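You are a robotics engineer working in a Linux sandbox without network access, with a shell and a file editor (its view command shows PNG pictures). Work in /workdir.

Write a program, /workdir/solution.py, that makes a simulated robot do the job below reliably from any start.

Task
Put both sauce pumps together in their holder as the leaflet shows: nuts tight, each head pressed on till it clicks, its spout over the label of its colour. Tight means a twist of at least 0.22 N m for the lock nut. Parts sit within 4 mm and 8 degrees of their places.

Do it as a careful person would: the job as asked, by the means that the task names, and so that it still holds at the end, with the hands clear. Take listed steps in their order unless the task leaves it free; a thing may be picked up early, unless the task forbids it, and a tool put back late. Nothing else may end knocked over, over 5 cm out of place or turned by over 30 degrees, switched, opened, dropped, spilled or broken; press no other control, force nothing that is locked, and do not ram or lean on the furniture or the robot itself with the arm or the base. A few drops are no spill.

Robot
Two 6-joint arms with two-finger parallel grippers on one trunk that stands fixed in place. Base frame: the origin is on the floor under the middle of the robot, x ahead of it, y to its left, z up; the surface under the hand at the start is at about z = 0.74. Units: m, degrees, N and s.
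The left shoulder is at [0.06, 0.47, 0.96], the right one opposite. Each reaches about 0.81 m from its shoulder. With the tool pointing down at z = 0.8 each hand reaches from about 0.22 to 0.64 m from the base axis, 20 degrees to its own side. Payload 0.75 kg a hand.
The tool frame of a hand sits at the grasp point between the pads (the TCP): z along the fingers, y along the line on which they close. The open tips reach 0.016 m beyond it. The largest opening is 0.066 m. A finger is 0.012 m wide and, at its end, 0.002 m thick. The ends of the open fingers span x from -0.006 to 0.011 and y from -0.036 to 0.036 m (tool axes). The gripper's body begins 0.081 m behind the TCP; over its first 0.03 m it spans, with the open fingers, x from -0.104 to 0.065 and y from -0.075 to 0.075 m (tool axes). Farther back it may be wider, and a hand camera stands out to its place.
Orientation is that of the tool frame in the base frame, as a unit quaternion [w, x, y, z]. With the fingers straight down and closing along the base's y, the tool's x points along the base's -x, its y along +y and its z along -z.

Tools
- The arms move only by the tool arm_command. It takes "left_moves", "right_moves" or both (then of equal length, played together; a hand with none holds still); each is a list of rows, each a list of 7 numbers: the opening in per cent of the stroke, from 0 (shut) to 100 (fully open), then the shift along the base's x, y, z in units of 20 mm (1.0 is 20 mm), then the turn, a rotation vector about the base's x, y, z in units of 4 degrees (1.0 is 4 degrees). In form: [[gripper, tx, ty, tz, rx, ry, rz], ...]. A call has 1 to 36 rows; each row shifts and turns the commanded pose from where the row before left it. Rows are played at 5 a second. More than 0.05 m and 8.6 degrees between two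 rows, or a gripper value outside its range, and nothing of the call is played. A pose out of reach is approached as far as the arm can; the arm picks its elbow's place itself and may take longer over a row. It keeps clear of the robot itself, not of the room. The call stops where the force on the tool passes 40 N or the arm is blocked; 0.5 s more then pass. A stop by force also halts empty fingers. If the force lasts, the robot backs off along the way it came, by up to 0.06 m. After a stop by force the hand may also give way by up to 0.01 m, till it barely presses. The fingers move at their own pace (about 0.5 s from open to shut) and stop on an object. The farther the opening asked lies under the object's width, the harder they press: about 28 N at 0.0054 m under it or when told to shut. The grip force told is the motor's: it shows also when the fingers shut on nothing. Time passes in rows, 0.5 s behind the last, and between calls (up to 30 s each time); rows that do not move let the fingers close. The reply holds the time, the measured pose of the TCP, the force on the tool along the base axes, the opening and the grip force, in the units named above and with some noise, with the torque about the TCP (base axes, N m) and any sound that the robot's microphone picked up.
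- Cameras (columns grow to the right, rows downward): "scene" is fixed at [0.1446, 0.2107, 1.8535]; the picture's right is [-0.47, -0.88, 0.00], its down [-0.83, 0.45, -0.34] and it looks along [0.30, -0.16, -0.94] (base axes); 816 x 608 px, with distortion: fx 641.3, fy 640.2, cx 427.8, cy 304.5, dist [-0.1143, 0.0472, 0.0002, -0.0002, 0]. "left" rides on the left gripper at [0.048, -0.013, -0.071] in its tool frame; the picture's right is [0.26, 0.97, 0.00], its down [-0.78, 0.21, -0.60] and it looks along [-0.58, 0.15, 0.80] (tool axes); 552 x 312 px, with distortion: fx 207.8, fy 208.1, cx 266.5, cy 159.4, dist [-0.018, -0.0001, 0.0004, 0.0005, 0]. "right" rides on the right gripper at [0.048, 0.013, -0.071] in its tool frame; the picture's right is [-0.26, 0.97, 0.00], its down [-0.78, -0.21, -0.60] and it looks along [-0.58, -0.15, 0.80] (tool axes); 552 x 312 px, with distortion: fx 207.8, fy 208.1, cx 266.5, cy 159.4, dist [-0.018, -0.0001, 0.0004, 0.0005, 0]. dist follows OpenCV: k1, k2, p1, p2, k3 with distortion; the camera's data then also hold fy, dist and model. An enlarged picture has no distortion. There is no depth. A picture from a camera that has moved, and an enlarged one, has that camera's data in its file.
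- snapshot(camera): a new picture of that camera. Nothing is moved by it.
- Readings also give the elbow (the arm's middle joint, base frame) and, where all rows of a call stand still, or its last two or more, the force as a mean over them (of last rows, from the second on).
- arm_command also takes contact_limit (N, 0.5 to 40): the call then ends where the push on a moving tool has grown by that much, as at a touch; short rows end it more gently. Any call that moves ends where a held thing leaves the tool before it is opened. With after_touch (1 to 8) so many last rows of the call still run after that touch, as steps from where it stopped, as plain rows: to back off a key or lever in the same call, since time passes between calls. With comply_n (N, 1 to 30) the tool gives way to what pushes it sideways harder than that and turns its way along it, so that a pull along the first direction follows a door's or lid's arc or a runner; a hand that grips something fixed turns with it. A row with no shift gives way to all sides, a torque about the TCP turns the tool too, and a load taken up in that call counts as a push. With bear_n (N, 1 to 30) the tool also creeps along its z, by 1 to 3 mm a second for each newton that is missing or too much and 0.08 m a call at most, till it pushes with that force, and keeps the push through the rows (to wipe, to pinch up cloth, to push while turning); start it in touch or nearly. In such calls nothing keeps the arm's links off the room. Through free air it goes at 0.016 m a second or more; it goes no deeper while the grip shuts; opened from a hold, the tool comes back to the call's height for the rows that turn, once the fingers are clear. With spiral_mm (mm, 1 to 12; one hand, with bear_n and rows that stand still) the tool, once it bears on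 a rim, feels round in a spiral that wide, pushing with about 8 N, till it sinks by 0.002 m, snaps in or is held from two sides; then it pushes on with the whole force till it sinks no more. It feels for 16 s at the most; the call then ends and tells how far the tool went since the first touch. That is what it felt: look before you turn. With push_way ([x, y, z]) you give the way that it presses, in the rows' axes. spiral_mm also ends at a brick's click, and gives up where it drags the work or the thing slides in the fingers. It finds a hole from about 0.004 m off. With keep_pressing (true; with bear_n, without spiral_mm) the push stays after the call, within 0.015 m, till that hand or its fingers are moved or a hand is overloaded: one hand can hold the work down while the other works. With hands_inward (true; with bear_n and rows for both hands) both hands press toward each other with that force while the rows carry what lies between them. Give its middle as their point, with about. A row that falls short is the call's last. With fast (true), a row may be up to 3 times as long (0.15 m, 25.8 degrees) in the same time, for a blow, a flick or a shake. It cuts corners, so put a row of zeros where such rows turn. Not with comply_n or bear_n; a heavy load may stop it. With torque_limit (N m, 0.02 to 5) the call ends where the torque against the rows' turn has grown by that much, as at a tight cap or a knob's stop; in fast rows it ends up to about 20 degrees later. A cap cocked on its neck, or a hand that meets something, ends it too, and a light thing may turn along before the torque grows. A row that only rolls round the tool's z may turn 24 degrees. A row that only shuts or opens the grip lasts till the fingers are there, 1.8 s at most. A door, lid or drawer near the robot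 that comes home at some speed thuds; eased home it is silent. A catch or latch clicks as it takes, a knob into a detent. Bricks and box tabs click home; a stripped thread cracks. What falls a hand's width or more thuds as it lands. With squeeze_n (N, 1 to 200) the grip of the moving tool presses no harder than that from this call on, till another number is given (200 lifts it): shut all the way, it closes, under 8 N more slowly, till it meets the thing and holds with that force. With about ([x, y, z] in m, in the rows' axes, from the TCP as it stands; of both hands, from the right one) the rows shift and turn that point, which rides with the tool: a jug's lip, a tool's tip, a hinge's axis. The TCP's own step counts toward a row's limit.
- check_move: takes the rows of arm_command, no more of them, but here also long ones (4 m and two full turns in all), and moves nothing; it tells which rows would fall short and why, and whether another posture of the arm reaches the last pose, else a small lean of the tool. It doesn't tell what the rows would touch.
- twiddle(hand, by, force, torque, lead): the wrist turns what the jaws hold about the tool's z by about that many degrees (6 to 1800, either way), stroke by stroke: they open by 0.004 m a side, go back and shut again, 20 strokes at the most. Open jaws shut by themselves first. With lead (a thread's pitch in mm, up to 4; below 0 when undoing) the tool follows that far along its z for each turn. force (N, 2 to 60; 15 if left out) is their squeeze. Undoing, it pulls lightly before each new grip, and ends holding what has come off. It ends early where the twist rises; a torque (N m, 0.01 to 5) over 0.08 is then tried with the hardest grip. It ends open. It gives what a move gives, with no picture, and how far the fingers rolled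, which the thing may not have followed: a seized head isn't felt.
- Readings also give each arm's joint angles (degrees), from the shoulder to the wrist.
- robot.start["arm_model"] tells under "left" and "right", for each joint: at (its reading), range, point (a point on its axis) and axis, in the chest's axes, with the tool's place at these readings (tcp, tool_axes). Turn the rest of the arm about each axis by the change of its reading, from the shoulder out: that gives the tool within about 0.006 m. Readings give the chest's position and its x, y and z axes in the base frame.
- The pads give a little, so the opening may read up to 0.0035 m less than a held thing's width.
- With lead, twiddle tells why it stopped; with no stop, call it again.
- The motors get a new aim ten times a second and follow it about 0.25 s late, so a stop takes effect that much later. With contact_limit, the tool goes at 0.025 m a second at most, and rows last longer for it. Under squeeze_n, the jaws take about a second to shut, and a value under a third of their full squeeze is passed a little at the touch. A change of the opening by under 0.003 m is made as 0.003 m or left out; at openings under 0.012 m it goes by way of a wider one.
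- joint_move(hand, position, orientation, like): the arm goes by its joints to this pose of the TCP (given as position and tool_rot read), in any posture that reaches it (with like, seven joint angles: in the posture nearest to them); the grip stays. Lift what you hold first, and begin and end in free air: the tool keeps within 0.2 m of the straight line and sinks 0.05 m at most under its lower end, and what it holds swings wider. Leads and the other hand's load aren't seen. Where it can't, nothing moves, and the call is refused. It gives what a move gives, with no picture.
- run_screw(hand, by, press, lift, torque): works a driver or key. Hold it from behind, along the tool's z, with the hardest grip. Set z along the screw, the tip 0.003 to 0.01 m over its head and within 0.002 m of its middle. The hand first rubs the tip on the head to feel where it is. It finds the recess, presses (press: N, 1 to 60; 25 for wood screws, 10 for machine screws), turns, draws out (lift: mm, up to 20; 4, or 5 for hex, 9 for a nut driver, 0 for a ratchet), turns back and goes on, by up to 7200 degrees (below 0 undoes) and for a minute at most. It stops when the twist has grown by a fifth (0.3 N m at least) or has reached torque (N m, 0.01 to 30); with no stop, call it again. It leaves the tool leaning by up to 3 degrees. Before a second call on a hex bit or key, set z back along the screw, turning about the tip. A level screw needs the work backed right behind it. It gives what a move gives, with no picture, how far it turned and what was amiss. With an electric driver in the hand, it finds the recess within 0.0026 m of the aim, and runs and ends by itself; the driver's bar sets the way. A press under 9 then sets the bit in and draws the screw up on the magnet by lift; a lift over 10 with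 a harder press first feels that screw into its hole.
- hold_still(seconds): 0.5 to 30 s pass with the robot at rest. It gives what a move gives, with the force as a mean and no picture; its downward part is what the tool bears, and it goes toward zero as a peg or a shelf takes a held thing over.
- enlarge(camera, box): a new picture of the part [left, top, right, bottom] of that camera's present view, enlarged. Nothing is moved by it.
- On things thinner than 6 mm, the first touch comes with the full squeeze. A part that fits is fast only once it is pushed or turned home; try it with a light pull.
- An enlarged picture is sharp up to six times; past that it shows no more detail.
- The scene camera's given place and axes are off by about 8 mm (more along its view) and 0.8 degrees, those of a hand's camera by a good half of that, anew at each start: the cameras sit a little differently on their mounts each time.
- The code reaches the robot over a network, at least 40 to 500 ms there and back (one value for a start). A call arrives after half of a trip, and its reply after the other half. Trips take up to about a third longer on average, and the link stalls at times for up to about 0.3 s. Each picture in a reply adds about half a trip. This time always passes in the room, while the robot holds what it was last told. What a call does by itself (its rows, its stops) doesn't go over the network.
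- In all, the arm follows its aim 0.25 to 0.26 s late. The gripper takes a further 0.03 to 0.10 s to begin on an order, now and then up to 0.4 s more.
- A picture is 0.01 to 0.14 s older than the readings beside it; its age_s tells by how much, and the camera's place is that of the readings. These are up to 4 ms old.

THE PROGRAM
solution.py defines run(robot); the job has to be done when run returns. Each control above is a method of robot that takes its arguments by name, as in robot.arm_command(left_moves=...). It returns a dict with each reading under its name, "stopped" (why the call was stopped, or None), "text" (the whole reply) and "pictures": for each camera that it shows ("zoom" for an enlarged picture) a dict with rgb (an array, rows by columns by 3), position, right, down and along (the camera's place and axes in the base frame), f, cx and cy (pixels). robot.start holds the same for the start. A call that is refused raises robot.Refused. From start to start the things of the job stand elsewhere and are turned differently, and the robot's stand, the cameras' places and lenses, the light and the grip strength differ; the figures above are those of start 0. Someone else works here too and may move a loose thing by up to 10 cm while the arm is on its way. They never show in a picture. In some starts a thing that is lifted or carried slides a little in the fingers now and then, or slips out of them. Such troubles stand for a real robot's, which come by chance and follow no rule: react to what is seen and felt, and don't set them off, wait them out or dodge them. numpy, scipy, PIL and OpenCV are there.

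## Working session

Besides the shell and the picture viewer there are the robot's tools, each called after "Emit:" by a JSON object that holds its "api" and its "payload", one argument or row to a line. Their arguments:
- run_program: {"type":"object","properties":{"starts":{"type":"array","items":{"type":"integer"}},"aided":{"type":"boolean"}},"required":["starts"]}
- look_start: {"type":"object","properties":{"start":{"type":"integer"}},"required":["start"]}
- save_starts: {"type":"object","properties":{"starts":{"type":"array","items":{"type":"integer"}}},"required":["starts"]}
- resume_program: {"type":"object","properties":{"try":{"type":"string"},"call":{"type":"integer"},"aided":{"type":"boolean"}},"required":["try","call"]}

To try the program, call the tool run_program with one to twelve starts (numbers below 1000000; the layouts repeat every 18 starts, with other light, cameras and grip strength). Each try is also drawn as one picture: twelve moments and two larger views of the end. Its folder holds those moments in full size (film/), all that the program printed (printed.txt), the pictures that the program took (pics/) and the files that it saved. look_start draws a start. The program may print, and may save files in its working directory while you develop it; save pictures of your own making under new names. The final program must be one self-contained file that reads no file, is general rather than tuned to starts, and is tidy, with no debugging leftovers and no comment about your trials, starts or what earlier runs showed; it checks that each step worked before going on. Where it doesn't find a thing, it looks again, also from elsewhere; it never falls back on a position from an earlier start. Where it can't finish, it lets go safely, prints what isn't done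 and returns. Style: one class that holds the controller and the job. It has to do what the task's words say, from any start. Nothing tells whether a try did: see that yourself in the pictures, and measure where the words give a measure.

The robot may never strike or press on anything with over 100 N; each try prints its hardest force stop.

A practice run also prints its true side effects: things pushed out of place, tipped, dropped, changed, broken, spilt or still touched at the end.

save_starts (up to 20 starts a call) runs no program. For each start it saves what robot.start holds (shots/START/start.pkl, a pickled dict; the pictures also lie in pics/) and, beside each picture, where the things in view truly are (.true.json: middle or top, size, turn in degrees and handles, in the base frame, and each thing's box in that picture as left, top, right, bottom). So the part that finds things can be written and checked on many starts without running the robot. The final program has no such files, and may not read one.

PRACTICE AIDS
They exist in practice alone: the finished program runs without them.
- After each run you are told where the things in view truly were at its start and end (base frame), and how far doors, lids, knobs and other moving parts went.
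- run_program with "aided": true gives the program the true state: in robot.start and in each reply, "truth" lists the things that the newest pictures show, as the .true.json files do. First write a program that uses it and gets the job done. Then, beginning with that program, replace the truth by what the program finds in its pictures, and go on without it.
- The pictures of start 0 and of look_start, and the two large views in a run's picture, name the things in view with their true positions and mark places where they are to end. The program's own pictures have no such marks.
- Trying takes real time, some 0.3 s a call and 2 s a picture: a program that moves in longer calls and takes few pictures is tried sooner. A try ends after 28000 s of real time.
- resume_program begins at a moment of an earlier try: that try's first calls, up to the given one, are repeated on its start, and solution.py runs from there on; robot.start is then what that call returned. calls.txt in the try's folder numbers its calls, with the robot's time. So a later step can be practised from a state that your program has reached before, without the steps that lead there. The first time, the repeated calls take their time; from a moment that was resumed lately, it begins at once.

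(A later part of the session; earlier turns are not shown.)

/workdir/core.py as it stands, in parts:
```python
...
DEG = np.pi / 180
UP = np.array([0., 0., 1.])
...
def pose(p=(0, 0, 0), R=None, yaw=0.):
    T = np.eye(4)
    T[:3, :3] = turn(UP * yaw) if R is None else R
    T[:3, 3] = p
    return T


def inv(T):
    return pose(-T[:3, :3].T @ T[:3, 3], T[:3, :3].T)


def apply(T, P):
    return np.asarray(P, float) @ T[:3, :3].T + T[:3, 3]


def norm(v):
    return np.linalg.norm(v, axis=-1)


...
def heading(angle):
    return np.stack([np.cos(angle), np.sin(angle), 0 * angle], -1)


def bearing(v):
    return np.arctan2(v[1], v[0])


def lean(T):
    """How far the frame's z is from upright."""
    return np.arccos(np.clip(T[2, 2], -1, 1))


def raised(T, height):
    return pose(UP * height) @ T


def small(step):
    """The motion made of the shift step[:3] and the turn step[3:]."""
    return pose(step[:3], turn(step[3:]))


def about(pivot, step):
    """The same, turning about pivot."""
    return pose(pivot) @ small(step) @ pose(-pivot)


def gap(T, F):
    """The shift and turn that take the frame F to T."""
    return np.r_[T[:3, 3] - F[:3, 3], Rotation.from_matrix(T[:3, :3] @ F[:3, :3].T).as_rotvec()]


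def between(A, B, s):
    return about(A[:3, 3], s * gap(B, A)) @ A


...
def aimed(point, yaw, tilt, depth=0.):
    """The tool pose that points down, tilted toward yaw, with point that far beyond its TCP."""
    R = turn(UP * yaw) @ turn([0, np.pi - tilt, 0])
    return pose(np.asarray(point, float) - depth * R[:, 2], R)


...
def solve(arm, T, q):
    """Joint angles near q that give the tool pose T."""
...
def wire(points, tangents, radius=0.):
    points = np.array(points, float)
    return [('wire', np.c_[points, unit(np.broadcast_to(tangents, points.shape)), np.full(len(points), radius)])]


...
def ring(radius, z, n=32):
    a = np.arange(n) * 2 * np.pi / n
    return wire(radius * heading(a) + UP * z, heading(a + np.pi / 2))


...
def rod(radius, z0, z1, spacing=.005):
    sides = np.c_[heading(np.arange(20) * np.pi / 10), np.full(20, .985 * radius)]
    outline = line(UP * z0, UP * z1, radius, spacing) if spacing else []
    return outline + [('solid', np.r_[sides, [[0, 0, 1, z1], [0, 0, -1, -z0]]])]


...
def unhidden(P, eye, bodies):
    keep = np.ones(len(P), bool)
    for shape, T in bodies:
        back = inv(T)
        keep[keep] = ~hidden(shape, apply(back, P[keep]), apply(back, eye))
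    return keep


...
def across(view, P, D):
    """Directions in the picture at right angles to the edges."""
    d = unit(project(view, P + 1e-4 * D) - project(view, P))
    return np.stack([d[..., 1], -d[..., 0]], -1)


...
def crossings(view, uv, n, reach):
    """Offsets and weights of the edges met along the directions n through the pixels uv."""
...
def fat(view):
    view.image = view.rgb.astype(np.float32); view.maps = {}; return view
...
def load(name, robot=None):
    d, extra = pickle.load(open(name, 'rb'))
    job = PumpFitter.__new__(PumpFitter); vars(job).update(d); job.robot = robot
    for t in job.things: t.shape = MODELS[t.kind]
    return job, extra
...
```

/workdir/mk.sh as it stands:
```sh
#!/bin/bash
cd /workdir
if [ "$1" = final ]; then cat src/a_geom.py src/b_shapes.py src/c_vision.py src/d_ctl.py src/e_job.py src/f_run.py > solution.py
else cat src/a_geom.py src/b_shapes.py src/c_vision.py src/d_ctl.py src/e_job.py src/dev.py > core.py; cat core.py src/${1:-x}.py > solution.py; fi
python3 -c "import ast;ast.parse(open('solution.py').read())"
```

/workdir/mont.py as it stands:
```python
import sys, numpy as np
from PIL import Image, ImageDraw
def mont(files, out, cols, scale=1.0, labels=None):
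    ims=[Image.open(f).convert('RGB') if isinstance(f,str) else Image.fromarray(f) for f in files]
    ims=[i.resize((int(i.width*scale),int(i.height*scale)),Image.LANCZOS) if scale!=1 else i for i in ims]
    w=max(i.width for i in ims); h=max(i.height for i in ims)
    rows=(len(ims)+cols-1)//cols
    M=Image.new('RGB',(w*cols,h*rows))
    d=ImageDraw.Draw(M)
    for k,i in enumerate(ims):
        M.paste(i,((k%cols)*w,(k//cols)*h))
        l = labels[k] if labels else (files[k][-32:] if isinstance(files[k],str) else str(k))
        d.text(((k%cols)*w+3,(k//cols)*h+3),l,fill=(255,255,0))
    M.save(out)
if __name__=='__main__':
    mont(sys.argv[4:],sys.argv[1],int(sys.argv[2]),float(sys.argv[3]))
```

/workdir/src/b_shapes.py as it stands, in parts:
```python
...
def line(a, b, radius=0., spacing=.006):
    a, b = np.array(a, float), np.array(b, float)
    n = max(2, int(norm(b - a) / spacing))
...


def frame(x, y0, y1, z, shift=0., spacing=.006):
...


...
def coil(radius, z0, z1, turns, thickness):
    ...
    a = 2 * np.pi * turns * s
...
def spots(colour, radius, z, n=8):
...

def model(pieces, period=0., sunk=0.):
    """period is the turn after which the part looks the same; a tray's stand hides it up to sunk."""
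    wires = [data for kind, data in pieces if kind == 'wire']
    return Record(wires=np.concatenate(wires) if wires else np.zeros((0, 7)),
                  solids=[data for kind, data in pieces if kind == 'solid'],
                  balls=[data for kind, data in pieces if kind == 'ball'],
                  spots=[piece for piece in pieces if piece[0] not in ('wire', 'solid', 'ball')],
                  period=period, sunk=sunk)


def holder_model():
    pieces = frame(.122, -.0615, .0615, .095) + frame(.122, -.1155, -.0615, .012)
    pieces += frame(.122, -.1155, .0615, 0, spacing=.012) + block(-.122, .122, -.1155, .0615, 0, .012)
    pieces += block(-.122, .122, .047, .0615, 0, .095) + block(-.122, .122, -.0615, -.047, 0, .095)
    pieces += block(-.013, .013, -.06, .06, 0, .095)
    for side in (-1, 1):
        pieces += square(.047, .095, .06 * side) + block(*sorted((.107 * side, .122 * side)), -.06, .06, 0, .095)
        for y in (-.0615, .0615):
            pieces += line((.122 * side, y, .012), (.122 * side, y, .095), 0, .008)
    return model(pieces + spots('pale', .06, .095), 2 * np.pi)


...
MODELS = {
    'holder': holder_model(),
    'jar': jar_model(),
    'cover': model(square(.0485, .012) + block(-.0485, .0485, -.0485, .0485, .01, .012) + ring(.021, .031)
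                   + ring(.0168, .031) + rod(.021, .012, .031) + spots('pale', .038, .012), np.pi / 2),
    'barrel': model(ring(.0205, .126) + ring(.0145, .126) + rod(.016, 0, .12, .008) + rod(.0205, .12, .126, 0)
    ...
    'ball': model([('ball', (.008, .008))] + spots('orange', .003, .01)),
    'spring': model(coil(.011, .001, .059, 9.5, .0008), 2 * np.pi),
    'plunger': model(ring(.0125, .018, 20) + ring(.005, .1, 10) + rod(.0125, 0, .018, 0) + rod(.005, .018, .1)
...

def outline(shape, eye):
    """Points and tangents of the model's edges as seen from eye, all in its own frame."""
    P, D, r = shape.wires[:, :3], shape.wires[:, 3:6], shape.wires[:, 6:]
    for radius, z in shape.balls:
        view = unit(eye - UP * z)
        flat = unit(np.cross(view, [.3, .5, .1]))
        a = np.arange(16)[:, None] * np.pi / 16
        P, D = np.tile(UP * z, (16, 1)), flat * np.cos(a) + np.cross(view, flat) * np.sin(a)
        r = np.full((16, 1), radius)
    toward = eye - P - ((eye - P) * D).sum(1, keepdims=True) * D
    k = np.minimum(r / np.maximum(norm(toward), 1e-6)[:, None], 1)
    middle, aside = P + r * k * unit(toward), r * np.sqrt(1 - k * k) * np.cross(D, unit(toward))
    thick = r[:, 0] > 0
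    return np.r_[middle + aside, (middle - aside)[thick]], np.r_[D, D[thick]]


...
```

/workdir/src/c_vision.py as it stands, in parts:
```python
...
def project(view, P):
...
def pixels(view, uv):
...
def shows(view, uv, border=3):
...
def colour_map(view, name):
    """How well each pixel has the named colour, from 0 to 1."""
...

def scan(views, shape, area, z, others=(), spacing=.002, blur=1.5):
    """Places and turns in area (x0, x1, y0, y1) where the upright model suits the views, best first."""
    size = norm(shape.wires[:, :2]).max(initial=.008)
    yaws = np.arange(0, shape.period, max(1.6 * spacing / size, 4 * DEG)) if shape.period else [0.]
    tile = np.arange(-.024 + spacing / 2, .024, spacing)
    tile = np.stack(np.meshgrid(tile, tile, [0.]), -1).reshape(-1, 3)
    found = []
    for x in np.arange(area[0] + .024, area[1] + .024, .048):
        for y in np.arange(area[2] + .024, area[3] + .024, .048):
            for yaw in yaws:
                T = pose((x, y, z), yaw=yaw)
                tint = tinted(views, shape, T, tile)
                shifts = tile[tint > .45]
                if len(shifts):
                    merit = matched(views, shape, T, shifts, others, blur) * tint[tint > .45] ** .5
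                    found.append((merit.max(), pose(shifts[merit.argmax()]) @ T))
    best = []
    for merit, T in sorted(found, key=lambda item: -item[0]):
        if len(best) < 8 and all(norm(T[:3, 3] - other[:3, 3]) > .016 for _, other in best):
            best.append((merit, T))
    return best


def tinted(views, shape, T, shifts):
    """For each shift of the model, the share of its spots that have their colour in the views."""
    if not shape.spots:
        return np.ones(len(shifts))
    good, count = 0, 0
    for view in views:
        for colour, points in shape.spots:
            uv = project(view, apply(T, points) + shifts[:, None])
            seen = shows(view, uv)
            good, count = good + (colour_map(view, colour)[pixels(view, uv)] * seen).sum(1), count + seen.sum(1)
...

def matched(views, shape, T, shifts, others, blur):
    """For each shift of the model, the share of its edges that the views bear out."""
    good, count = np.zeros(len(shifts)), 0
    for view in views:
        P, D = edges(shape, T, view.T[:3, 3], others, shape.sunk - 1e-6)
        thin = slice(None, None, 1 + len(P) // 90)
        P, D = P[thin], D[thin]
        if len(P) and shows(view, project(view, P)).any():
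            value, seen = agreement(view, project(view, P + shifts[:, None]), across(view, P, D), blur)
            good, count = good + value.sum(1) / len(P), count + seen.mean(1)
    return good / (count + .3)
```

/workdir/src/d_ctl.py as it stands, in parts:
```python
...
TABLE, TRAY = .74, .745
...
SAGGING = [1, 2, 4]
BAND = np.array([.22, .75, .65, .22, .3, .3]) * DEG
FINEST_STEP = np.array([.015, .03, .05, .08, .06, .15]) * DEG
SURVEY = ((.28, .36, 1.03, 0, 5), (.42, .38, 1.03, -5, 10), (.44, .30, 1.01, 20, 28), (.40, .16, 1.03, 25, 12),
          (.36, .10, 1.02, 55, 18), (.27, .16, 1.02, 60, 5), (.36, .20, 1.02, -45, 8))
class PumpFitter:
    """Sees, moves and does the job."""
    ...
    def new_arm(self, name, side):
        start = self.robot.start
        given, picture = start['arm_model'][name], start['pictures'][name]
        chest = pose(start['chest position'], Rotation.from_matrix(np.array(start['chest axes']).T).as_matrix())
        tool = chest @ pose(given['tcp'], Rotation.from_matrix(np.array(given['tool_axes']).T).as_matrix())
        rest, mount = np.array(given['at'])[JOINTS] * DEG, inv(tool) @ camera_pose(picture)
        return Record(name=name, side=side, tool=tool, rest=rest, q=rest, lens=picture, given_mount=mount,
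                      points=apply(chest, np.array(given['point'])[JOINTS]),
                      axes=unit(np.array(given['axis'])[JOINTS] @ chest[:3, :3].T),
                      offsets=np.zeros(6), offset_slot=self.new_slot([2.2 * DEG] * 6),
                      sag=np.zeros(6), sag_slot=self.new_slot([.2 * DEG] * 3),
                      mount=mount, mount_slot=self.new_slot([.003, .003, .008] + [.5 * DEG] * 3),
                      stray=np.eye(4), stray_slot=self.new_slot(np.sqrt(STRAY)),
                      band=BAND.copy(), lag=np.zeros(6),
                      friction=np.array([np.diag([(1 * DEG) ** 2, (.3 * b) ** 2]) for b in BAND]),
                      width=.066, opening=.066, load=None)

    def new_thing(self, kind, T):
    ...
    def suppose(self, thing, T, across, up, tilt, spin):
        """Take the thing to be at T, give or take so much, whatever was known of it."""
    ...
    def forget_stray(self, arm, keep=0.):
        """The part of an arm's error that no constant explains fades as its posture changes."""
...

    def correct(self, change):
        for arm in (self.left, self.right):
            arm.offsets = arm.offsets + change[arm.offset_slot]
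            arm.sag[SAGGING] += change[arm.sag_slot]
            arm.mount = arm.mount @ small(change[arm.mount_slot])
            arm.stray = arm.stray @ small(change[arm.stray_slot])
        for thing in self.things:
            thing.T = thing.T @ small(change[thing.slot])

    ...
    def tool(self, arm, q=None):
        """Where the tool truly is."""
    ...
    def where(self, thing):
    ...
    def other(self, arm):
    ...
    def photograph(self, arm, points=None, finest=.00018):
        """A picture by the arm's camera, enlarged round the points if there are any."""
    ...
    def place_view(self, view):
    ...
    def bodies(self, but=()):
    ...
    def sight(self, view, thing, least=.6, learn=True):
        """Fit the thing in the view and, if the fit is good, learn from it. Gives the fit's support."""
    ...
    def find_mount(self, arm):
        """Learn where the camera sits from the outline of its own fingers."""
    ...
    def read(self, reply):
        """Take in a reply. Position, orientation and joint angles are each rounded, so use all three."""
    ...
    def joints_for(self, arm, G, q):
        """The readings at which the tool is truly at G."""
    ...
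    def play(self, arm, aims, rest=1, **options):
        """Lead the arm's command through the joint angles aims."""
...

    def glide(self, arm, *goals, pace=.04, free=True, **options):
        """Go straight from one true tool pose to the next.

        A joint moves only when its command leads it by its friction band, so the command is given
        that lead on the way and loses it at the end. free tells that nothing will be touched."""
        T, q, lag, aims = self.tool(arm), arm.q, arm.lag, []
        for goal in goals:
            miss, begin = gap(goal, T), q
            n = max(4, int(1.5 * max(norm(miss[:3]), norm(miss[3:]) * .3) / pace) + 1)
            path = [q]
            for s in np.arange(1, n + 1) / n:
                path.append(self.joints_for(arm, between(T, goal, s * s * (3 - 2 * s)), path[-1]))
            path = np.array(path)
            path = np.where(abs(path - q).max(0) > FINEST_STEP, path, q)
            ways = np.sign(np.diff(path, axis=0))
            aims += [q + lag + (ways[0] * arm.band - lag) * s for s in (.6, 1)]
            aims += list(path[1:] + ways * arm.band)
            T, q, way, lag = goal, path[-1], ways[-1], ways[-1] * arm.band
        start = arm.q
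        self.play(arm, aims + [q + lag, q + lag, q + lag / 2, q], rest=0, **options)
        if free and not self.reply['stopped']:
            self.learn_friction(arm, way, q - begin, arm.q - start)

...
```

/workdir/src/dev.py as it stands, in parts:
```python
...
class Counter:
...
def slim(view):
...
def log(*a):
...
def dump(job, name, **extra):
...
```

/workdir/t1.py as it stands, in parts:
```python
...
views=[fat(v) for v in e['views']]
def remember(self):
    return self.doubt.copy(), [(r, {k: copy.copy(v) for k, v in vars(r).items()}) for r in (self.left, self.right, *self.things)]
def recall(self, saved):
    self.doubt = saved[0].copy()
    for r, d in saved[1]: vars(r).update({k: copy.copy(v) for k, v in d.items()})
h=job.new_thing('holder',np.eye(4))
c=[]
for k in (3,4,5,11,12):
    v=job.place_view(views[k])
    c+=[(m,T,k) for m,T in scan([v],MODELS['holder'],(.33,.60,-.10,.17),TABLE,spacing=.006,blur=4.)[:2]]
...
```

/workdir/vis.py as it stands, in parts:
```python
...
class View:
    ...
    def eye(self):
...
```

```bash
cd /workdir && python3 - <<'E'
import re
s=open('src/d_ctl.py').read()
i=s.index("    def glide(self")
s=s[:i]+'''    def path_to(self, arm, goal, q, pace, least=4):
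        """Joint angles along the straight way from q to the true tool pose goal, easing in and out."""
        T, path = self.tool(arm, q), [q]
        miss = gap(goal, T)
        n = max(least, int(1.5 * max(norm(miss[:3]), norm(miss[3:]) * .3) / pace) + 1)
        for s in np.arange(1, n + 1) / n:
            path.append(self.joints_for(arm, between(T, goal, s * s * (3 - 2 * s)), path[-1]))
        return path[1:]

    def follow(self, arm, path, free=True, **options):
        """Take the joints along the path.

        A joint moves only when its command leads it by its friction band, so the command is given
        that lead on the way and loses it at the end. free tells that nothing will be touched."""
        path = np.array([arm.q, *path])
        path = np.where(abs(path - arm.q).max(0) > FINEST_STEP, path, arm.q)
        aims, lead = [], arm.lag
        for before, q in zip(path, path[1:]):
            way = np.sign(q - before) * (abs(q - before) > 1e-6)
            new = np.where(way != 0, way * BAND, lead)
            if norm(new - lead) > DEG and norm(q - before) < 2 * DEG:
                aims.append(before + new)
            lead = new
            aims.append(q + lead)
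        self.play(arm, aims + [q + lead, q + lead, q], rest=0, **options)
        if free and not self.reply['stopped']:
            arm.lag = np.where(abs(path - path[0]).max(0) > 0, 0, arm.lag)

    def glide(self, arm, *goals, pace=.04, **options):
        """Go straight from one true tool pose to the next."""
        path = [arm.q]
        for goal in goals:
            path += self.path_to(arm, goal, path[-1], pace)
        self.follow(arm, path[1:], **options)

    def approach(self, arm, G, height=.005, **options):
        """Come down to G with each joint from the same side as ever, so that its errors repeat."""
        q = self.joints_for(arm, G, arm.q)
        high = self.joints_for(arm, raised(G, height), q)
        way = np.where(abs(q - high) > 10 * DEG * height, np.sign(q - high), 1)
        back = high - way * .3 * DEG
        high = np.where(way * (q - high) < 0, q, high)
        path = [arm.q + (back - arm.q) * s for s in (.3, .8, 1)] + [back + (high - back) * s for s in (.5, 1)]
        self.follow(arm, path + [high + (q - high) * s for s in (.35, .7, .9, 1)], **options)
'''
s=s.replace("""                      band=BAND.copy(), lag=np.zeros(6),
                      friction=np.array([np.diag([(1 * DEG) ** 2, (.3 * b) ** 2]) for b in BAND]),
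                      width=.066""","""                      lag=np.zeros(6), width=.066""")
s=s.replace('''    def correct(self, change):''','''    def remember(self):
        return self.doubt.copy(), [(item, dict(vars(item))) for item in (self.left, self.right, *self.things)]

    def recall(self, memory):
        self.doubt = memory[0].copy()
        for item, state in memory[1]:
            vars(item).update(state)

    def correct(self, change):''')
s=s.replace("            arm.sag[SAGGING] += change[arm.sag_slot]\n","            arm.sag = arm.sag + change[arm.sag_slot] @ np.eye(6)[SAGGING]\n")
open('src/d_ctl.py','w').write(s)
s=open('src/c_vision.py').read()
i=s.index("def scan(views"); j=s.index("def matched(")
s=s[:i]+'''def scan(views, shape, area, z, others=(), spacing=.002, blur=1.5):
    """Places and turns in area (x0, x1, y0, y1) where the upright model suits the views, best first."""
    yaws = np.arange(0, shape.period, shape.stride) if shape.period else [0.]
    tile = np.arange(-.024 + spacing / 2, .024, spacing)
    tile = np.stack(np.meshgrid(tile, tile, [0.]), -1).reshape(-1, 3)
    found = []
    for x in np.arange(area[0] + .024, area[1] + .024, .048):
        for y in np.arange(area[2] + .024, area[3] + .024, .048):
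            shifts = tile[tinted(views, shape.spots[:1], pose((x, y, z)), tile) > shape.tint]
            for yaw in yaws if len(shifts) else ():
                T = pose((x, y, z), yaw=yaw)
                merit = matched(views, shape, T, shifts, others, blur) * tinted(views, shape.spots, T, shifts) ** .5
                found.append((merit.max(), pose(shifts[merit.argmax()]) @ T))
    best = []
    for merit, T in sorted(found, key=lambda item: -item[0]):
        if len(best) < 8 and all(norm(T[:3, 3] - other[:3, 3]) > .016 for _, other in best):
            best.append((merit, T))
    return best


def tinted(views, spots, T, shifts=np.zeros((1, 3))):
    """For each shift of the model, the share of its spots that have their colour in the views."""
    good, count = np.zeros(len(shifts)) + 1e-9, 0
    for view in views:
        for colour, points in spots:
            uv = project(view, apply(T, points) + shifts[:, None])
            seen = shows(view, uv)
            good, count = good + (colour_map(view, colour)[pixels(view, uv)] * seen).sum(1), count + seen.sum(1)
    return good / (count + 1) if spots else good + 1


'''+s[j:]
s=s.replace("def matched(views, shape, T, shifts, others, blur):","def matched(views, shape, T, shifts=np.zeros((1, 3)), others=(), blur=1.5, unseen=0.):").replace("    return good / (count + .3)","    return (good + .3 * unseen) / (count + .3)")
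open('src/c_vision.py','w').write(s)
s=open('src/b_shapes.py').read()
s=s.replace("def model(pieces, period=0., sunk=0.):","def model(pieces, period=0., stride=5 * DEG, sunk=0., tint=.45):").replace("period=period, sunk=sunk)","period=period, stride=stride, sunk=sunk, tint=tint)")
s=s.replace("'spring': model(coil(.011, .001, .059, 9.5, .0008), 2 * np.pi),","'spring': model(coil(.011, .001, .059, 9.5, .0008), 2 * np.pi, 60 * DEG),")
s=s.replace("return model(pieces + spots('pale', .06, .095), 2 * np.pi)","return model(pieces, 2 * np.pi)")
s=s.replace("def outline(shape, eye):","DRIP_TRAY = model(frame(.122, -.1155, -.0615, .012) + line((-.122, -.1155, 0), (.122, -.1155, 0)))\n\n\ndef outline(shape, eye):")
open('src/b_shapes.py','w').write(s)
E
cat > src/e_job.py <<'E'

    # ------------------------------------------------------------ finding the things

    def parking(self, arm):
        return aimed((.33, .40 * arm.side, 1.04), 0, 10 * DEG)

    def survey_views(self):
        views = []
        for arm in (self.left, self.right):
            self.glide(arm, self.parking(arm))
        for arm in (self.left, self.right):
            self.find_mount(arm)
            for x, y, z, yaw, tilt in SURVEY:
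                self.glide(arm, aimed((x, y * arm.side, z), -yaw * DEG * arm.side, tilt * DEG))
                views.append(self.photograph(arm))
            self.glide(arm, self.parking(arm))
        return views

    def study(self, views, things, first=None):
        """Fit the things in pictures taken earlier. Gives the supports, picture by picture."""
        if first is not None:
            views = sorted(views, key=lambda view: (view.arm is not first.arm, norm(view.q - first.q)))
        supports = []
        for view in views:
            self.forget_stray(view.arm)
            supports.append([self.sight(view, thing) for thing in things])
            self.forget_stray(view.arm)
        return np.array(supports)

    def find_holder(self, views):
        holder = self.holder = self.new_thing('holder', np.eye(4))
        central = [view for view in views if shows(view, project(view, np.array([.45, .03, .8])), 30)] or views
        guesses = [(merit, T, view) for view in central[:6]
                   for merit, T in scan([view], holder.shape, (.33, .60, -.12, .17), TABLE, (), .006, 4.)[:1]]
        before, results = self.remember(), []
        for _, T, view in sorted(guesses, key=lambda guess: -guess[0])[:4]:
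            for yaw in (0, np.pi):
                self.recall(before)
                self.suppose(holder, T @ pose(yaw=yaw), .02, .0005, .001, 5 * DEG)
                total = self.study(views, [holder], view).sum()
                front = matched([self.place_view(v) for v in views], DRIP_TRAY, holder.T, others=self.bodies(), unseen=.4)
                results.append((total + 5 * front[0], self.remember()))
                log('holder', total, front, holder.T[:3, 3] * 1000, bearing(holder.T[:, 0]) / DEG)
        self.recall(max(results, key=lambda result: result[0])[1])

    def find_parts(self, kind, count, views):
        big = kind in ('jar', 'cover')
        views = [self.place_view(view) for view in views if view.arm is (self.left if big else self.right)]
        area = (.24, .68, .14, .58) if big else (.24, .68, -.60, -.10)
        found = []
        for merit, T in scan(views, MODELS[kind], area, TRAY, self.bodies(), .004 if big else .002, 2.5 if big else 1.5):
            if len(found) < count and all(norm(T[:2, 3] - self.where(t)[:2, 3]) > .03 for t in self.things):
                found.append(self.new_thing(kind, T))
                self.suppose(found[-1], T, .003, .003, .5 * DEG, MODELS[kind].stride)
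                log(kind, merit, self.study(views, found[-1:]).T, found[-1].T[:3, 3] * 1000)
        return found

    def survey(self):
        views = self.survey_views()
        self.find_holder(views)
        self.parts = {kind: self.find_parts(kind, 1 if 'head' in kind else 2, views) for kind in
                      ('jar', 'cover', 'barrel', 'nut', 'ball', 'collar', 'red head', 'yellow head', 'plunger', 'spring')}
        return views

E
cat > src/x.py <<'E'
S = np.array([1e3, 1e3, 1e3, 57.3, 57.3, 57.3])
def run(robot):
    job = PumpFitter(Counter(robot)); arm = job.right
    views = job.survey()
    dump(job, 'survey.pkl', views=[slim(v) for v in views], n=job.robot.n)
    rng = np.random.default_rng(1)
    for P, yaw, tilt in (((.42, .05, .93), 55, 30), ((.45, -.08, .95), 45, 20), ((.45, -.3, .92), 20, 30)):
        G = aimed(P, yaw * DEG, tilt * DEG)
        job.glide(arm, G); log('glide', gap(job.tool(arm), G) * S)
        for k in range(3):
            job.approach(arm, G); log(' appr', gap(job.tool(arm), G) * S)
        for k in range(5):
            H = about(G[:3, 3], np.r_[rng.normal(0, .001, 2), -.004 * (k % 2), rng.normal(0, .3 * DEG, 3)]) @ G
            job.approach(arm, H); log(' new ', gap(job.tool(arm), H) * S)
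    shots = []
    for kind, i, yaws in (('spring', 0, (0, 40)), ('red head', 0, (-30, 50)), ('yellow head', 0, (-40, 10)), ('plunger', 1, (-10, 20)), ('nut', 1, (0,)), ('collar', 0, (30,)), ('barrel', 0, (30,))):
        t = job.parts[kind][i]
        for yaw in yaws:
            p = t.T[:3, 3] + UP * .02
            G = aimed(p + UP * (.14 if kind in ('barrel',) else .09) - heading(np.array(yaw * DEG)) * .09, yaw * DEG, 25 * DEG)
            job.glide(arm, raised(job.tool(arm), max(0, .93 - job.tool(arm)[2, 3])), raised(G, max(0, .93 - G[2, 3])), G)
            v = job.photograph(arm, apply(t.T, t.shape.wires[:, :3] * 1.5))
            v.thing = t; shots.append(slim(v))
    job.glide(arm, raised(job.tool(arm), .1), job.parking(arm))
    dump(job, 'close.pkl', views=shots, n=job.robot.n)
E
./mk.sh
```

```text
(no output)
```

Emit:
{"api": "run_program", "payload": {
  "starts": [0]
}}

```text
start 0: the program ran to its end; ended at 260 s after 86 calls; force stops 0; side effects: none; picture: runs/017_start0/film.png
truly, at the start (base frame, m): sauce pump holder middle [0.422, 0.013, 0.787], turned 85.0 degrees; square sauce jar middle [0.562, 0.402, 0.8], turned 143.0 degrees; jar cover middle [0.388, 0.397, 0.76], turned -92.0 degrees; pump barrel middle [0.535, -0.191, 0.808], turned -90.0 degrees; pump plunger middle [0.535, -0.326, 0.795], turned -90.0 degrees; return spring middle [0.46, -0.191, 0.775], turned -90.0 degrees; valve ball middle [0.39, -0.191, 0.753], turned -90.0 degrees; portion collar middle [0.315, -0.191, 0.752], turned -90.0 degrees; square sauce jar middle [0.533, 0.255, 0.8], turned -92.0 degrees; jar cover middle [0.368, 0.261, 0.76], turned 179.0 degrees; pump barrel middle [0.535, -0.256, 0.808], turned -90.0 degrees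; pump plunger middle [0.572, -0.416, 0.795], turned -75.0 degrees; return spring middle [0.46, -0.256, 0.775], turned -90.0 degrees; valve ball middle [0.39, -0.256, 0.753], turned -90.0 degrees; portion collar middle [0.315, -0.256, 0.752], turned -90.0 degrees; lock nut middle [0.45, -0.313, 0.757], turned -90.0 degrees
truly, at the end (base frame, m): sauce pump holder middle [0.422, 0.013, 0.787], turned 85.0 degrees; square sauce jar middle [0.562, 0.402, 0.8], turned 143.0 degrees; jar cover middle [0.388, 0.397, 0.76], turned -92.0 degrees; pump barrel middle [0.535, -0.191, 0.808], turned -90.0 degrees; pump plunger middle [0.535, -0.326, 0.795], turned -90.0 degrees; return spring middle [0.46, -0.191, 0.775], turned -90.0 degrees; valve ball middle [0.39, -0.191, 0.753], turned -90.0 degrees; portion collar middle [0.315, -0.191, 0.752], turned -90.0 degrees; square sauce jar middle [0.533, 0.255, 0.8], turned -92.0 degrees; jar cover middle [0.368, 0.261, 0.76], turned 179.0 degrees; pump barrel middle [0.535, -0.256, 0.808], turned -90.0 degrees; pump plunger middle [0.572, -0.416, 0.795], turned -75.0 degrees; return spring middle [0.46, -0.256, 0.775], turned -90.0 degrees; valve ball middle [0.39, -0.256, 0.753], turned -90.0 degrees; portion collar middle [0.315, -0.256, 0.752], turned -90.0 degrees; lock nut middle [0.45, -0.313, 0.757], turned -90.0 degrees
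```

```bash
cd /workdir; cat runs/017*/log.txt
```

```text
holder 10.276884949644966 [0.73] [397.43  10.55 739.89] 84.24059883986058
holder 9.935572397679527 [0.36] [398.03  10.36 739.94] -95.9886942181324
holder 10.279616791828245 [0.73] [397.76  10.65 739.89] 84.25647567318062
holder 9.949687705585156 [0.34] [398.44  10.87 739.92] -95.96895011106415
holder 10.29348548808746 [0.73] [397.61  10.48 739.89] 84.27591969373232
holder 9.938970139774398 [0.35] [398.3   10.77 739.91] -95.9322788551368
holder 10.2888974442314 [0.73] [398.26  12.48 739.91] 84.49492246173448
holder 9.967506200626799 [0.34] [398.44  11.55 739.91] -95.84076170512401
jar 0.8224507777165718 [[0.91 0.98 0.92 0.93 0.   0.94 0.94]] [571.87 398.66 743.61]
jar 0.8029418505583382 [[0.77 0.96 0.91 0.94 0.87 0.84 0.95]] [540.18 249.87 744.  ]
cover 0.7764563582500386 [[0.91 0.   0.   0.   0.   0.91 0.92]] [371.06 257.31 745.23]
cover 0.7533996496722729 [[0.89 0.99 0.   0.   0.   0.   0.95]] [393.06 393.84 744.91]
barrel 0.5718824162905639 [[0.   0.65 0.68 0.81 0.77 0.8  0.82]] [ 536.01 -196.47  745.52]
barrel 0.5666450955664218 [[0.75 0.66 0.77 0.74 0.8  0.71 0.76]] [ 535.54 -261.92  744.71]
nut 0.6881992852949156 [[0.89 0.96 0.   0.83 0.   0.97 0.88]] [ 450.76 -398.02  740.89]
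nut 0.6555392991003939 [[0.89 0.88 0.   0.86 0.   0.88 0.86]] [ 452.46 -318.99  739.67]
ball 0.7494263840796433 [[0.99 0.   0.   0.   0.   1.   1.  ]] [ 392.18 -260.58  741.48]
ball 0.7287206692972233 [[0.97 0.   0.   0.   0.   1.   1.  ]] [ 392.51 -194.2   742.35]
collar 0.709175212819261 [[0.99 0.   0.   0.   0.   0.98 0.  ]] [ 316.88 -194.13  742.9 ]
collar 0.6844380908362013 [[0.96 0.   0.   0.   0.   0.99 0.99]] [ 315.76 -260.17  743.03]
red head 0.5758892150639673 [[0.79 0.   0.   0.   0.   0.75 0.8 ]] [ 373.24 -326.12  746.82]
yellow head 0.5697021282719106 [[0.8  0.   0.   0.   0.   0.   0.86]] [ 348.43 -481.78  742.3 ]
plunger 0.7389803326637586 [[0.93 0.93 0.96 0.96 0.   0.93 0.94]] [ 569.67 -420.19  746.65]
plunger 0.7337247891959415 [[0.88 0.79 0.93 0.95 0.   0.94 0.98]] [ 533.78 -330.74  746.6 ]
spring 0.7839780900872989 [[0. 0. 0. 0. 0. 0. 0.]] [431. -99. 745.]
spring 0.5994522426824719 [[0. 0. 0. 0. 0. 0. 0.]] [391. -97. 745.]
glide [-0.02 -1.   -9.   -0.39  0.89  0.38]
 appr [-0.59 -1.58 -5.91 -0.39  0.1  -0.16]
 appr [-0.3   0.02  0.3   0.07  0.21 -0.2 ]
 appr [ 0.96  1.28  3.16  0.24 -0.38 -0.08]
 new  [ 0.73 -1.34 -1.92 -0.05  0.12  0.22]
 new  [-0.17  0.83  2.37  0.17 -0.17 -0.05]
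 new  [-0.37  0.6   0.32  0.07 -0.   -0.25]
 new  [ 0.92 -0.91 -0.85 -0.29  0.09  0.39]
 new  [-0.59  1.04 -0.38  0.23  0.03 -0.22]
glide [ 1.76 -0.56  0.86 -0.05 -0.09 -0.11]
 appr [-2.01  1.55  2.73  0.22  0.05 -0.06]
 appr [-0.52  0.2   0.25 -0.03 -0.08  0.22]
 appr [ 0.61 -0.61  0.38  0.25  0.11  0.  ]
 new  [ 0.4   0.09  1.28 -0.05  0.05 -0.03]
 new  [-1.22 -0.3  -2.05 -0.05  0.16 -0.11]
 new  [ 0.77  0.56 -1.85 -0.16 -0.13  0.37]
 new  [-0.08 -1.2   0.83 -0.05 -0.07 -0.23]
 new  [-1.22  1.25  1.89  0.12  0.18 -0.12]
glide [ 1.91 -1.24  6.54  0.01 -1.01  0.11]
 appr [-2.68  0.99 -4.35 -0.21  0.56  0.02]
 appr [ 0.55  0.74  1.65 -0.06 -0.16 -0.02]
 appr [-0.64 -0.48 -0.45  0.13  0.02  0.15]
 new  [ 0.5   0.08 -0.19  0.02  0.13 -0.09]
 new  [ 0.33 -0.97  0.33 -0.1   0.04 -0.32]
 new  [-0.26  1.    0.09  0.03  0.07  0.2 ]
 new  [ 0.47  0.74  1.   -0.06 -0.07  0.06]
 new  [-0.08 -0.2  -1.25  0.11 -0.18 -0.13]
```

```bash
cd /workdir && cat > t2.py <<'E'
from core import *
from mont import mont
job,e=load(sys.argv[1])
views=[job.place_view(fat(v)) for v in e['views']]
mont([v.rgb[::-1,::-1].copy() for v in views],'v/a.png',3,1)
E
python3 t2.py runs/017_start0/close.pkl
```

```text
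(no output)
```

View /workdir/v/a.png

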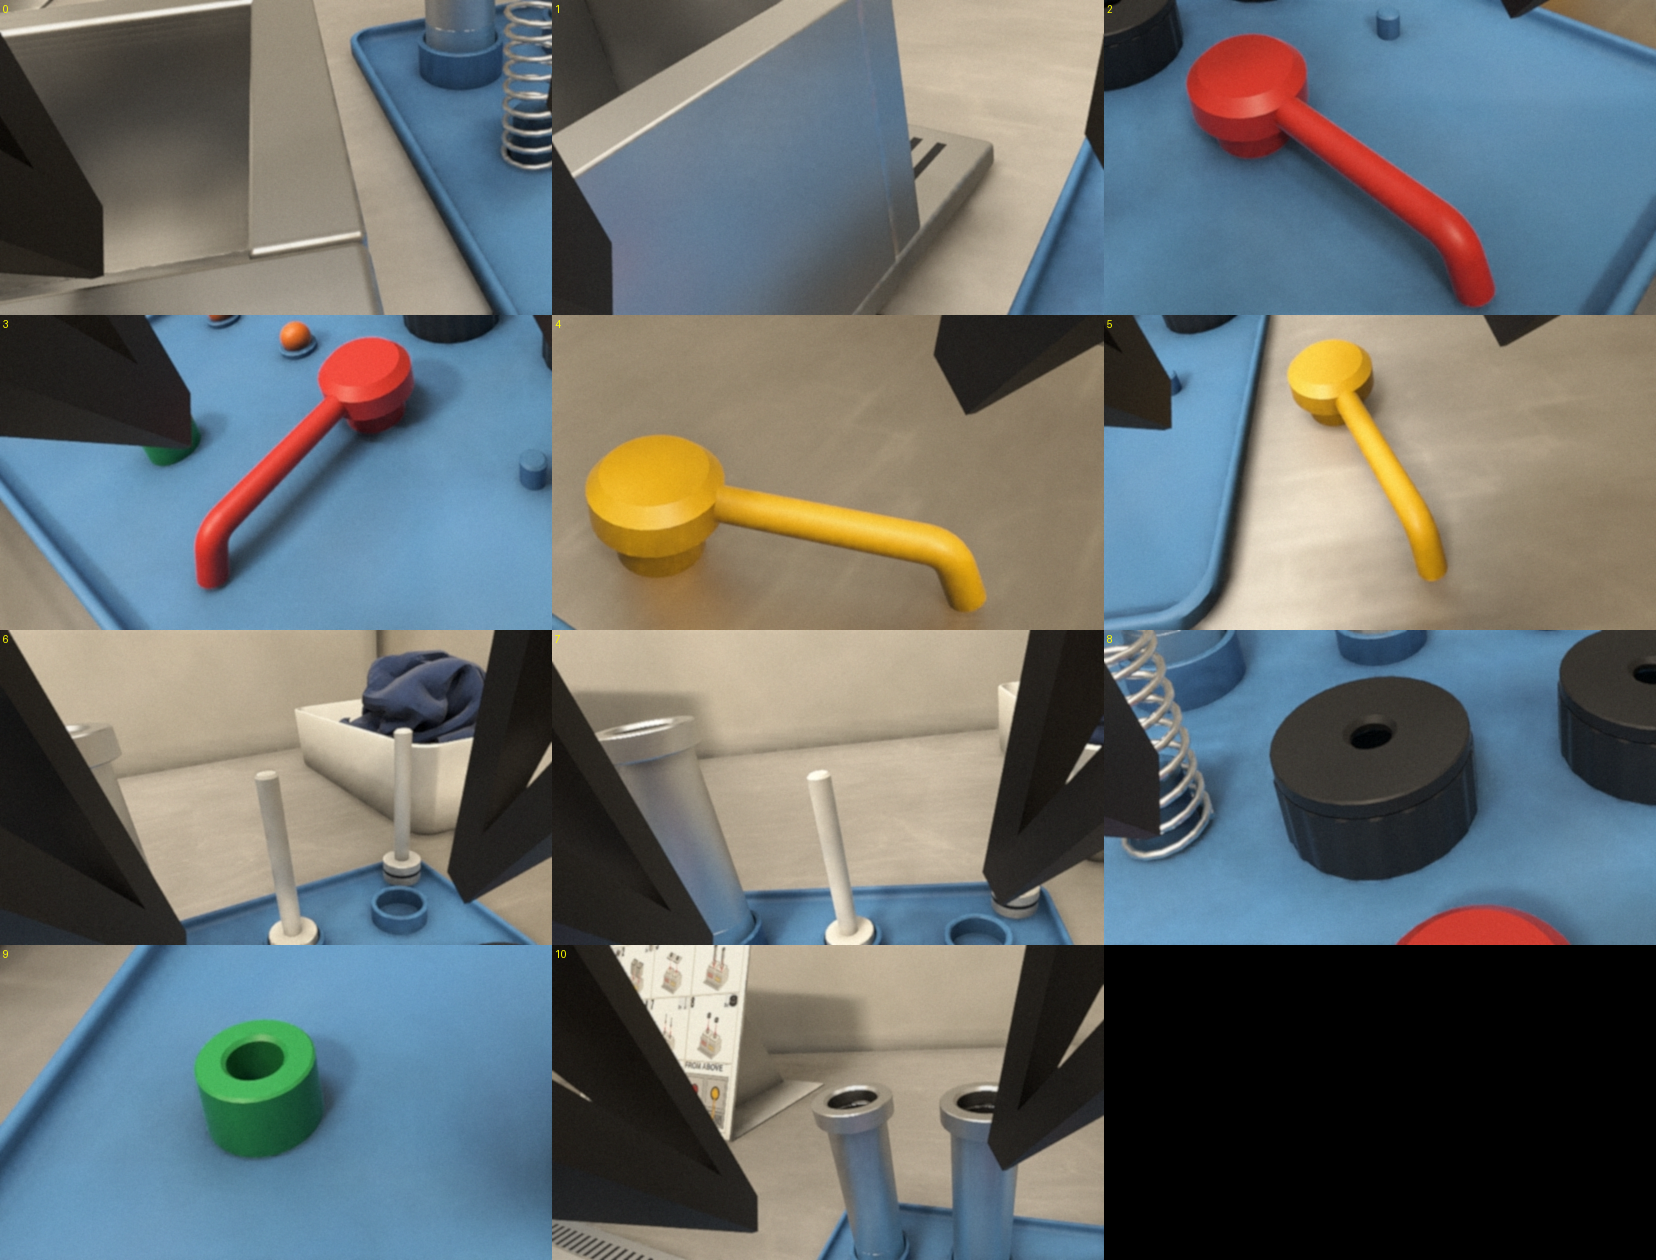

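```bash
cd /workdir && cat > dims.py <<'E'
from core import *
from mont import mont
def fit_dims(build, p0, sig, items, widths=(6,4,3,2,1.5,1,1), vs=(.0015,.002), floor=-1., ps=None):
    """items: list of (view, group); p0 dict; groups: dict name->T. Fits dims, group x,y,yaw and per-view shifts."""
    keys=list(p0); groups={}
    for v,g,T in items: groups.setdefault(g,T)
    gn=list(groups); n=len(keys)+6*len(gn)+6*len(items)
    ps=ps or [.004,.004,.0003,.002,.002,.3]
    s=np.r_[[sig.get(k,.002) for k in keys], np.tile(ps,len(gn)), np.tile([vs[0]]*3+[vs[1]]*3,len(items))]
    x=np.zeros(n)
    def get(x,k):
        sh=build(**{a:p0[a]+x[i] for i,a in enumerate(keys)})
        v,g,_=items[k]; o=len(keys)+6*gn.index(g); T=groups[g]@small(x[o:o+6]); o=len(keys)+6*len(gn)+6*k
        T=about(T[:3,3],x[o:o+6])@T
        P,D=outline(sh,apply(inv(T),v.T[:3,3]))
        return sh,T,apply(T,P),D@T[:3,:3].T,P[:,2]>=floor
    for w in widths:
      for rep in range(2):
        H=np.diag(1/s**2); b=-x/s**2; res=[]
        for k,(v,g,_) in enumerate(items):
            sh,T,P,D,up=get(x,k); keep=up&unhidden(P,v.T[:3,3],[(sh,T)])&shows(v,project(v,P))
            if keep.sum()<5: continue
            uv=project(v,P[keep]); nn=across(v,P[keep],D[keep]); J=np.zeros((keep.sum(),n))
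            o1=len(keys)+6*gn.index(g); o2=len(keys)+6*len(gn)+6*k
            for i in [*range(len(keys)),*range(o1,o1+6),*range(o2,o2+6)]:
                y=x.copy(); y[i]+=1e-6; P2=get(y,k)[2]
                if len(P2)==len(P): J[:,i]=((project(v,P2[keep])-uv)*nn).sum(1)/1e-6
            off,wt=crossings(v,uv,nn,np.ceil(2.5*w+1))
            ww=wt*np.exp(-.5*(off/w)**2); ww/=ww.sum(1,keepdims=True)+.12
            H+=J.T*ww.sum(1)@J/w**2*.5; b+=J.T@(ww*off).sum(1)/w**2*.5; res.append(ww.sum(1).mean())
        x+=np.linalg.solve(H,b)
    sd=np.sqrt(np.diag(np.linalg.inv(H)))
    print({a:'%.2f±%.2f'%((p0[a]+x[i])*1e3,sd[i]*1e3) for i,a in enumerate(keys)},np.round(res,2))
    for i,g in enumerate(gn): T=groups[g]@small(x[len(keys)+6*i:][:6]); print(g,T[:3,3]*1e3,bearing(T[:,0])/DEG, lean(T)/DEG)
    ims=[]
    for k,(v,g,_) in enumerate(items):
        sh,T,P,D,up=get(x,k); keep=up&unhidden(P,v.T[:3,3],[(sh,T)]); uv=project(v,P[keep])
        lo=np.clip(uv.min(0)-15,0,v.size-1).astype(int); hi=np.clip(uv.max(0)+15,0,v.size).astype(int)
        if (hi-lo).min()<8: continue
        sc=min(440/(hi-lo).max(),6); im=cv2.resize(v.rgb[lo[1]:hi[1],lo[0]:hi[0]],None,fx=sc,fy=sc,interpolation=cv2.INTER_CUBIC)
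        for p in (uv-lo+.5)*sc-.5: cv2.circle(im,tuple(np.round(p*16).astype(int)),14,(0,255,255),-1,cv2.LINE_AA,4)
        ims.append(im[::-1,::-1].copy())
    return ims
def seg(a,b,r,n): 
    a,b=np.array(a,float),np.array(b,float); return wire(a+np.outer((np.arange(n)+.5)/n,b-a),b-a,r)
E
cat > t2.py <<'E'
from dims import *
job,e=load('runs/017_start0/close.pkl')
V=[job.place_view(fat(v)) for v in e['views']]
def head(R,z0,z1,Rt,z2,Rs,r,za,zb,xc,zc,xd,zd):
    return model(ring(R,z0)+ring(R,z1)+ring(Rt,z2)+rod(R,z0,z1,0)+rod(Rt,z1,z2,0)+seg(UP*z0,UP*z1,R,4)+ring(Rs,0)+rod(Rs,0,z0,0)+seg(UP*0,UP*z0,Rs,4)+seg((.023,0,za),(.066,0,zb),r,14)+seg((xc,0,zc),(xd,0,zd),r,4))
def at(t,z): T=t.T.copy(); return pose((*T[:2,3],z),yaw=bearing(T[:,0]))
items=[(V[k],V[k].thing.kind,at(V[k].thing,.745 if k<4 else .74)) for k in (2,3,4,5)]
ims=fit_dims(head,dict(R=.019,z0=.014,z1=.023,Rt=.015,z2=.027,Rs=.011,r=.0047,za=.019,zb=.018,xc=.08,zc=.012,xd=.085,zd=.004),dict(zc=1e-5,zd=1e-5),items,widths=(12,10,8,6,4,3,2,1.5,1,1))
mont(ims,'v/a.png',4)
E
python3 t2.py
```

```text
{'R': '19.26±0.10', 'z0': '14.05±0.27', 'z1': '23.74±0.25', 'Rt': '19.42±0.11', 'z2': '23.83±0.25', 'Rs': '12.93±0.18', 'r': '4.90±0.04', 'za': '18.96±0.28', 'zb': '17.28±0.33', 'xc': '80.61±0.44', 'zc': '12.00±0.01', 'xd': '83.57±0.44', 'zd': '4.00±0.01'} [0.71 0.75 0.68 0.75]
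red head [ 375.5  -323.19  745.06] 179.92040845425475 0.1675619216506521
yellow head [ 351.15 -480.22  740.02] -161.01409827256697 0.24758048445946151
```

View /workdir/v/a.png

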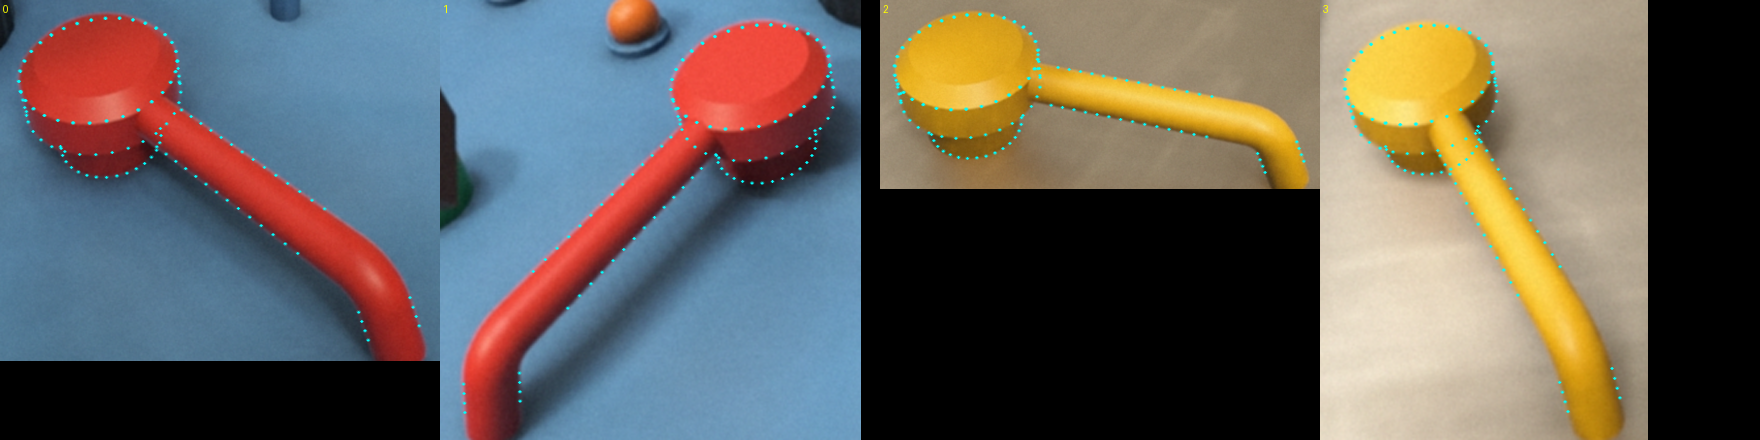

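```bash
cd /workdir && cat > t2.py <<'E'
from dims import *
job,e=load('runs/017_start0/close.pkl')
V=[job.place_view(fat(v)) for v in e['views']]
_,e2=load('runs/017_start0/survey.pkl')
def head(R,z0,z1,Rt,z2,Rs,r,za,zb,xc,zc,xd,zd):
    return model(ring(R,z0)+ring(R,z1)+ring(Rt,z2)+rod(R,z0,z1,0)+rod(Rt,z1,z2,0)+seg(UP*z0,UP*z1,R,4)+ring(Rs,0)+rod(Rs,0,z0,0)+seg(UP*0,UP*z0,Rs,4)+seg((.023,0,za),(.066,0,zb),r,14)+seg((xc,0,zc),(xd,0,zd),r,4))
def at(t,z): T=t.T.copy(); return pose((*T[:2,3],z),yaw=bearing(T[:,0]))
items=[(V[k],V[k].thing.kind,pose((.3755,-.3232,.745),yaw=np.pi) if k<4 else pose((.35115,-.4802,.74),yaw=-161*DEG)) for k in (2,3,4,5)]
ims=fit_dims(head,dict(R=.0193,z0=.014,z1=.0237,Rt=.0155,z2=.027,Rs=.0129,r=.0049,za=.019,zb=.0173,xc=.0806,zc=.012,xd=.0836,zd=.004),dict(zc=1e-5,zd=1e-5),items,widths=(3,2,1.5,1,1))[:1]
def nut(R,h,Rh,zh,Rb,z1): return model(ring(R,h)+ring(Rb,0)+ring(Rh,zh,16)+seg(UP*0,UP*z1,Rb,5)+rod(R,0,h,0))
ims+=fit_dims(nut,dict(R=.0255,h=.025,Rh=.0055,zh=.0235,Rb=.026,z1=.02),dict(h=1e-4,z1=1e-5,zh=1e-4),[(V[8],'n',at(V[8].thing,.745))],widths=(10,8,6,4,3,2,1.5,1,1))
def collar(R,h,Rh,zh): return model(ring(R,h)+ring(R,0)+ring(Rh,zh,16)+seg(UP*0,UP*h,R,5)+rod(R,0,h,0))
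ims+=fit_dims(collar,dict(R=.011,h=.014,Rh=.0055,zh=.013),dict(R=1e-4),[(V[9],'c',at(V[9].thing,.745))],widths=(10,8,6,4,3,2,1.5,1,1))
def pl(R,h,r,top): return model(ring(R,h,20)+ring(r,top,10)+rod(R,0,h,0)+rod(r,h,top,0)+seg(UP*.02,UP*.098,r,16))
ps=job.parts['plunger']
ims+=fit_dims(pl,dict(R=.0125,h=.018,r=.005,top=.1),dict(top=1e-4,R=1e-4),[(V[6],'p',at(ps[1],.745)),(V[7],'p',at(ps[1],.745)),(V[6],'q',at(ps[0],.745))],widths=(6,4,3,2,1.5,1,1))
def ba(R,z0,Rm,r,top): return model(ring(R,top)+ring(R,z0)+ring(Rm,top)+rod(R,z0,top,0)+rod(r,0,z0,0)+seg(UP*.02,UP*.115,r,16))
bs=job.parts['barrel']
ims+=fit_dims(ba,dict(R=.0205,z0=.119,Rm=.0145,r=.016,top=.126),dict(top=1e-4,R=1e-4),[(V[10],'p',at(bs[0],.745)),(V[7],'q',at(bs[1],.745)),(V[10],'q',at(bs[1],.745))],widths=(6,4,3,2,1.5,1,1))
ims+=[cv2.resize(V[0].rgb[::-1,::-1][:190,470:],None,fx=2.3,fy=2.3,interpolation=cv2.INTER_CUBIC),cv2.resize(V[8].rgb[::-1,::-1][:240,:140],None,fx=1.8,fy=1.8,interpolation=cv2.INTER_CUBIC)]
mont(ims,'v/a.png',4)
E
python3 t2.py
```

```text
{'R': '19.25±0.10', 'z0': '13.82±0.27', 'z1': '23.38±0.25', 'Rt': '15.44±0.10', 'z2': '27.76±0.25', 'Rs': '13.07±0.18', 'r': '4.91±0.04', 'za': '18.75±0.28', 'zb': '16.99±0.33', 'xc': '80.52±0.44', 'zc': '12.00±0.01', 'xd': '83.47±0.44', 'zd': '4.00±0.01'} [0.75 0.76 0.71 0.74]
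red head [ 375.71 -322.89  745.06] 179.86469436500997 0.12273371644055991
yellow head [ 351.5  -480.15  740.01] -160.99528939720884 0.19098569816151825
{'R': '26.21±0.23', 'h': '24.96±0.10', 'Rh': '5.50±2.00', 'zh': '23.50±0.10', 'Rb': '26.56±0.26', 'z1': '20.00±0.01'} [0.81]
n [ 456.26 -316.24  744.97] -0.014888640447873643 0.05298209790960936
{'R': '11.08±0.08', 'h': '13.34±0.19', 'Rh': '5.35±0.09', 'zh': '13.11±0.21'} [0.81]
c [ 318.45 -190.77  745.07] -0.004012386636179344 0.044377888622734285
{'R': '12.53±0.09', 'h': '17.08±0.76', 'r': '4.96±0.09', 'top': '100.02±0.10'} [0.81 0.83 0.74]
p [ 535.69 -329.76  745.12] 0.26921215292134343 0.0825864052707222
q [ 571.75 -418.96  745.06] 0.21421965745856586 0.023278485815499017
{'R': '20.54±0.09', 'z0': '117.21±0.22', 'Rm': '12.25±0.17', 'r': '16.11±0.15', 'top': '126.02±0.10'} [0.78 0.72 0.8 ]
p [ 537.74 -194.12  745.05] -0.8335112435849237 0.040438037110992274
q [ 536.94 -259.83  745.12] -0.06580699652566882 0.01772015344444375
```

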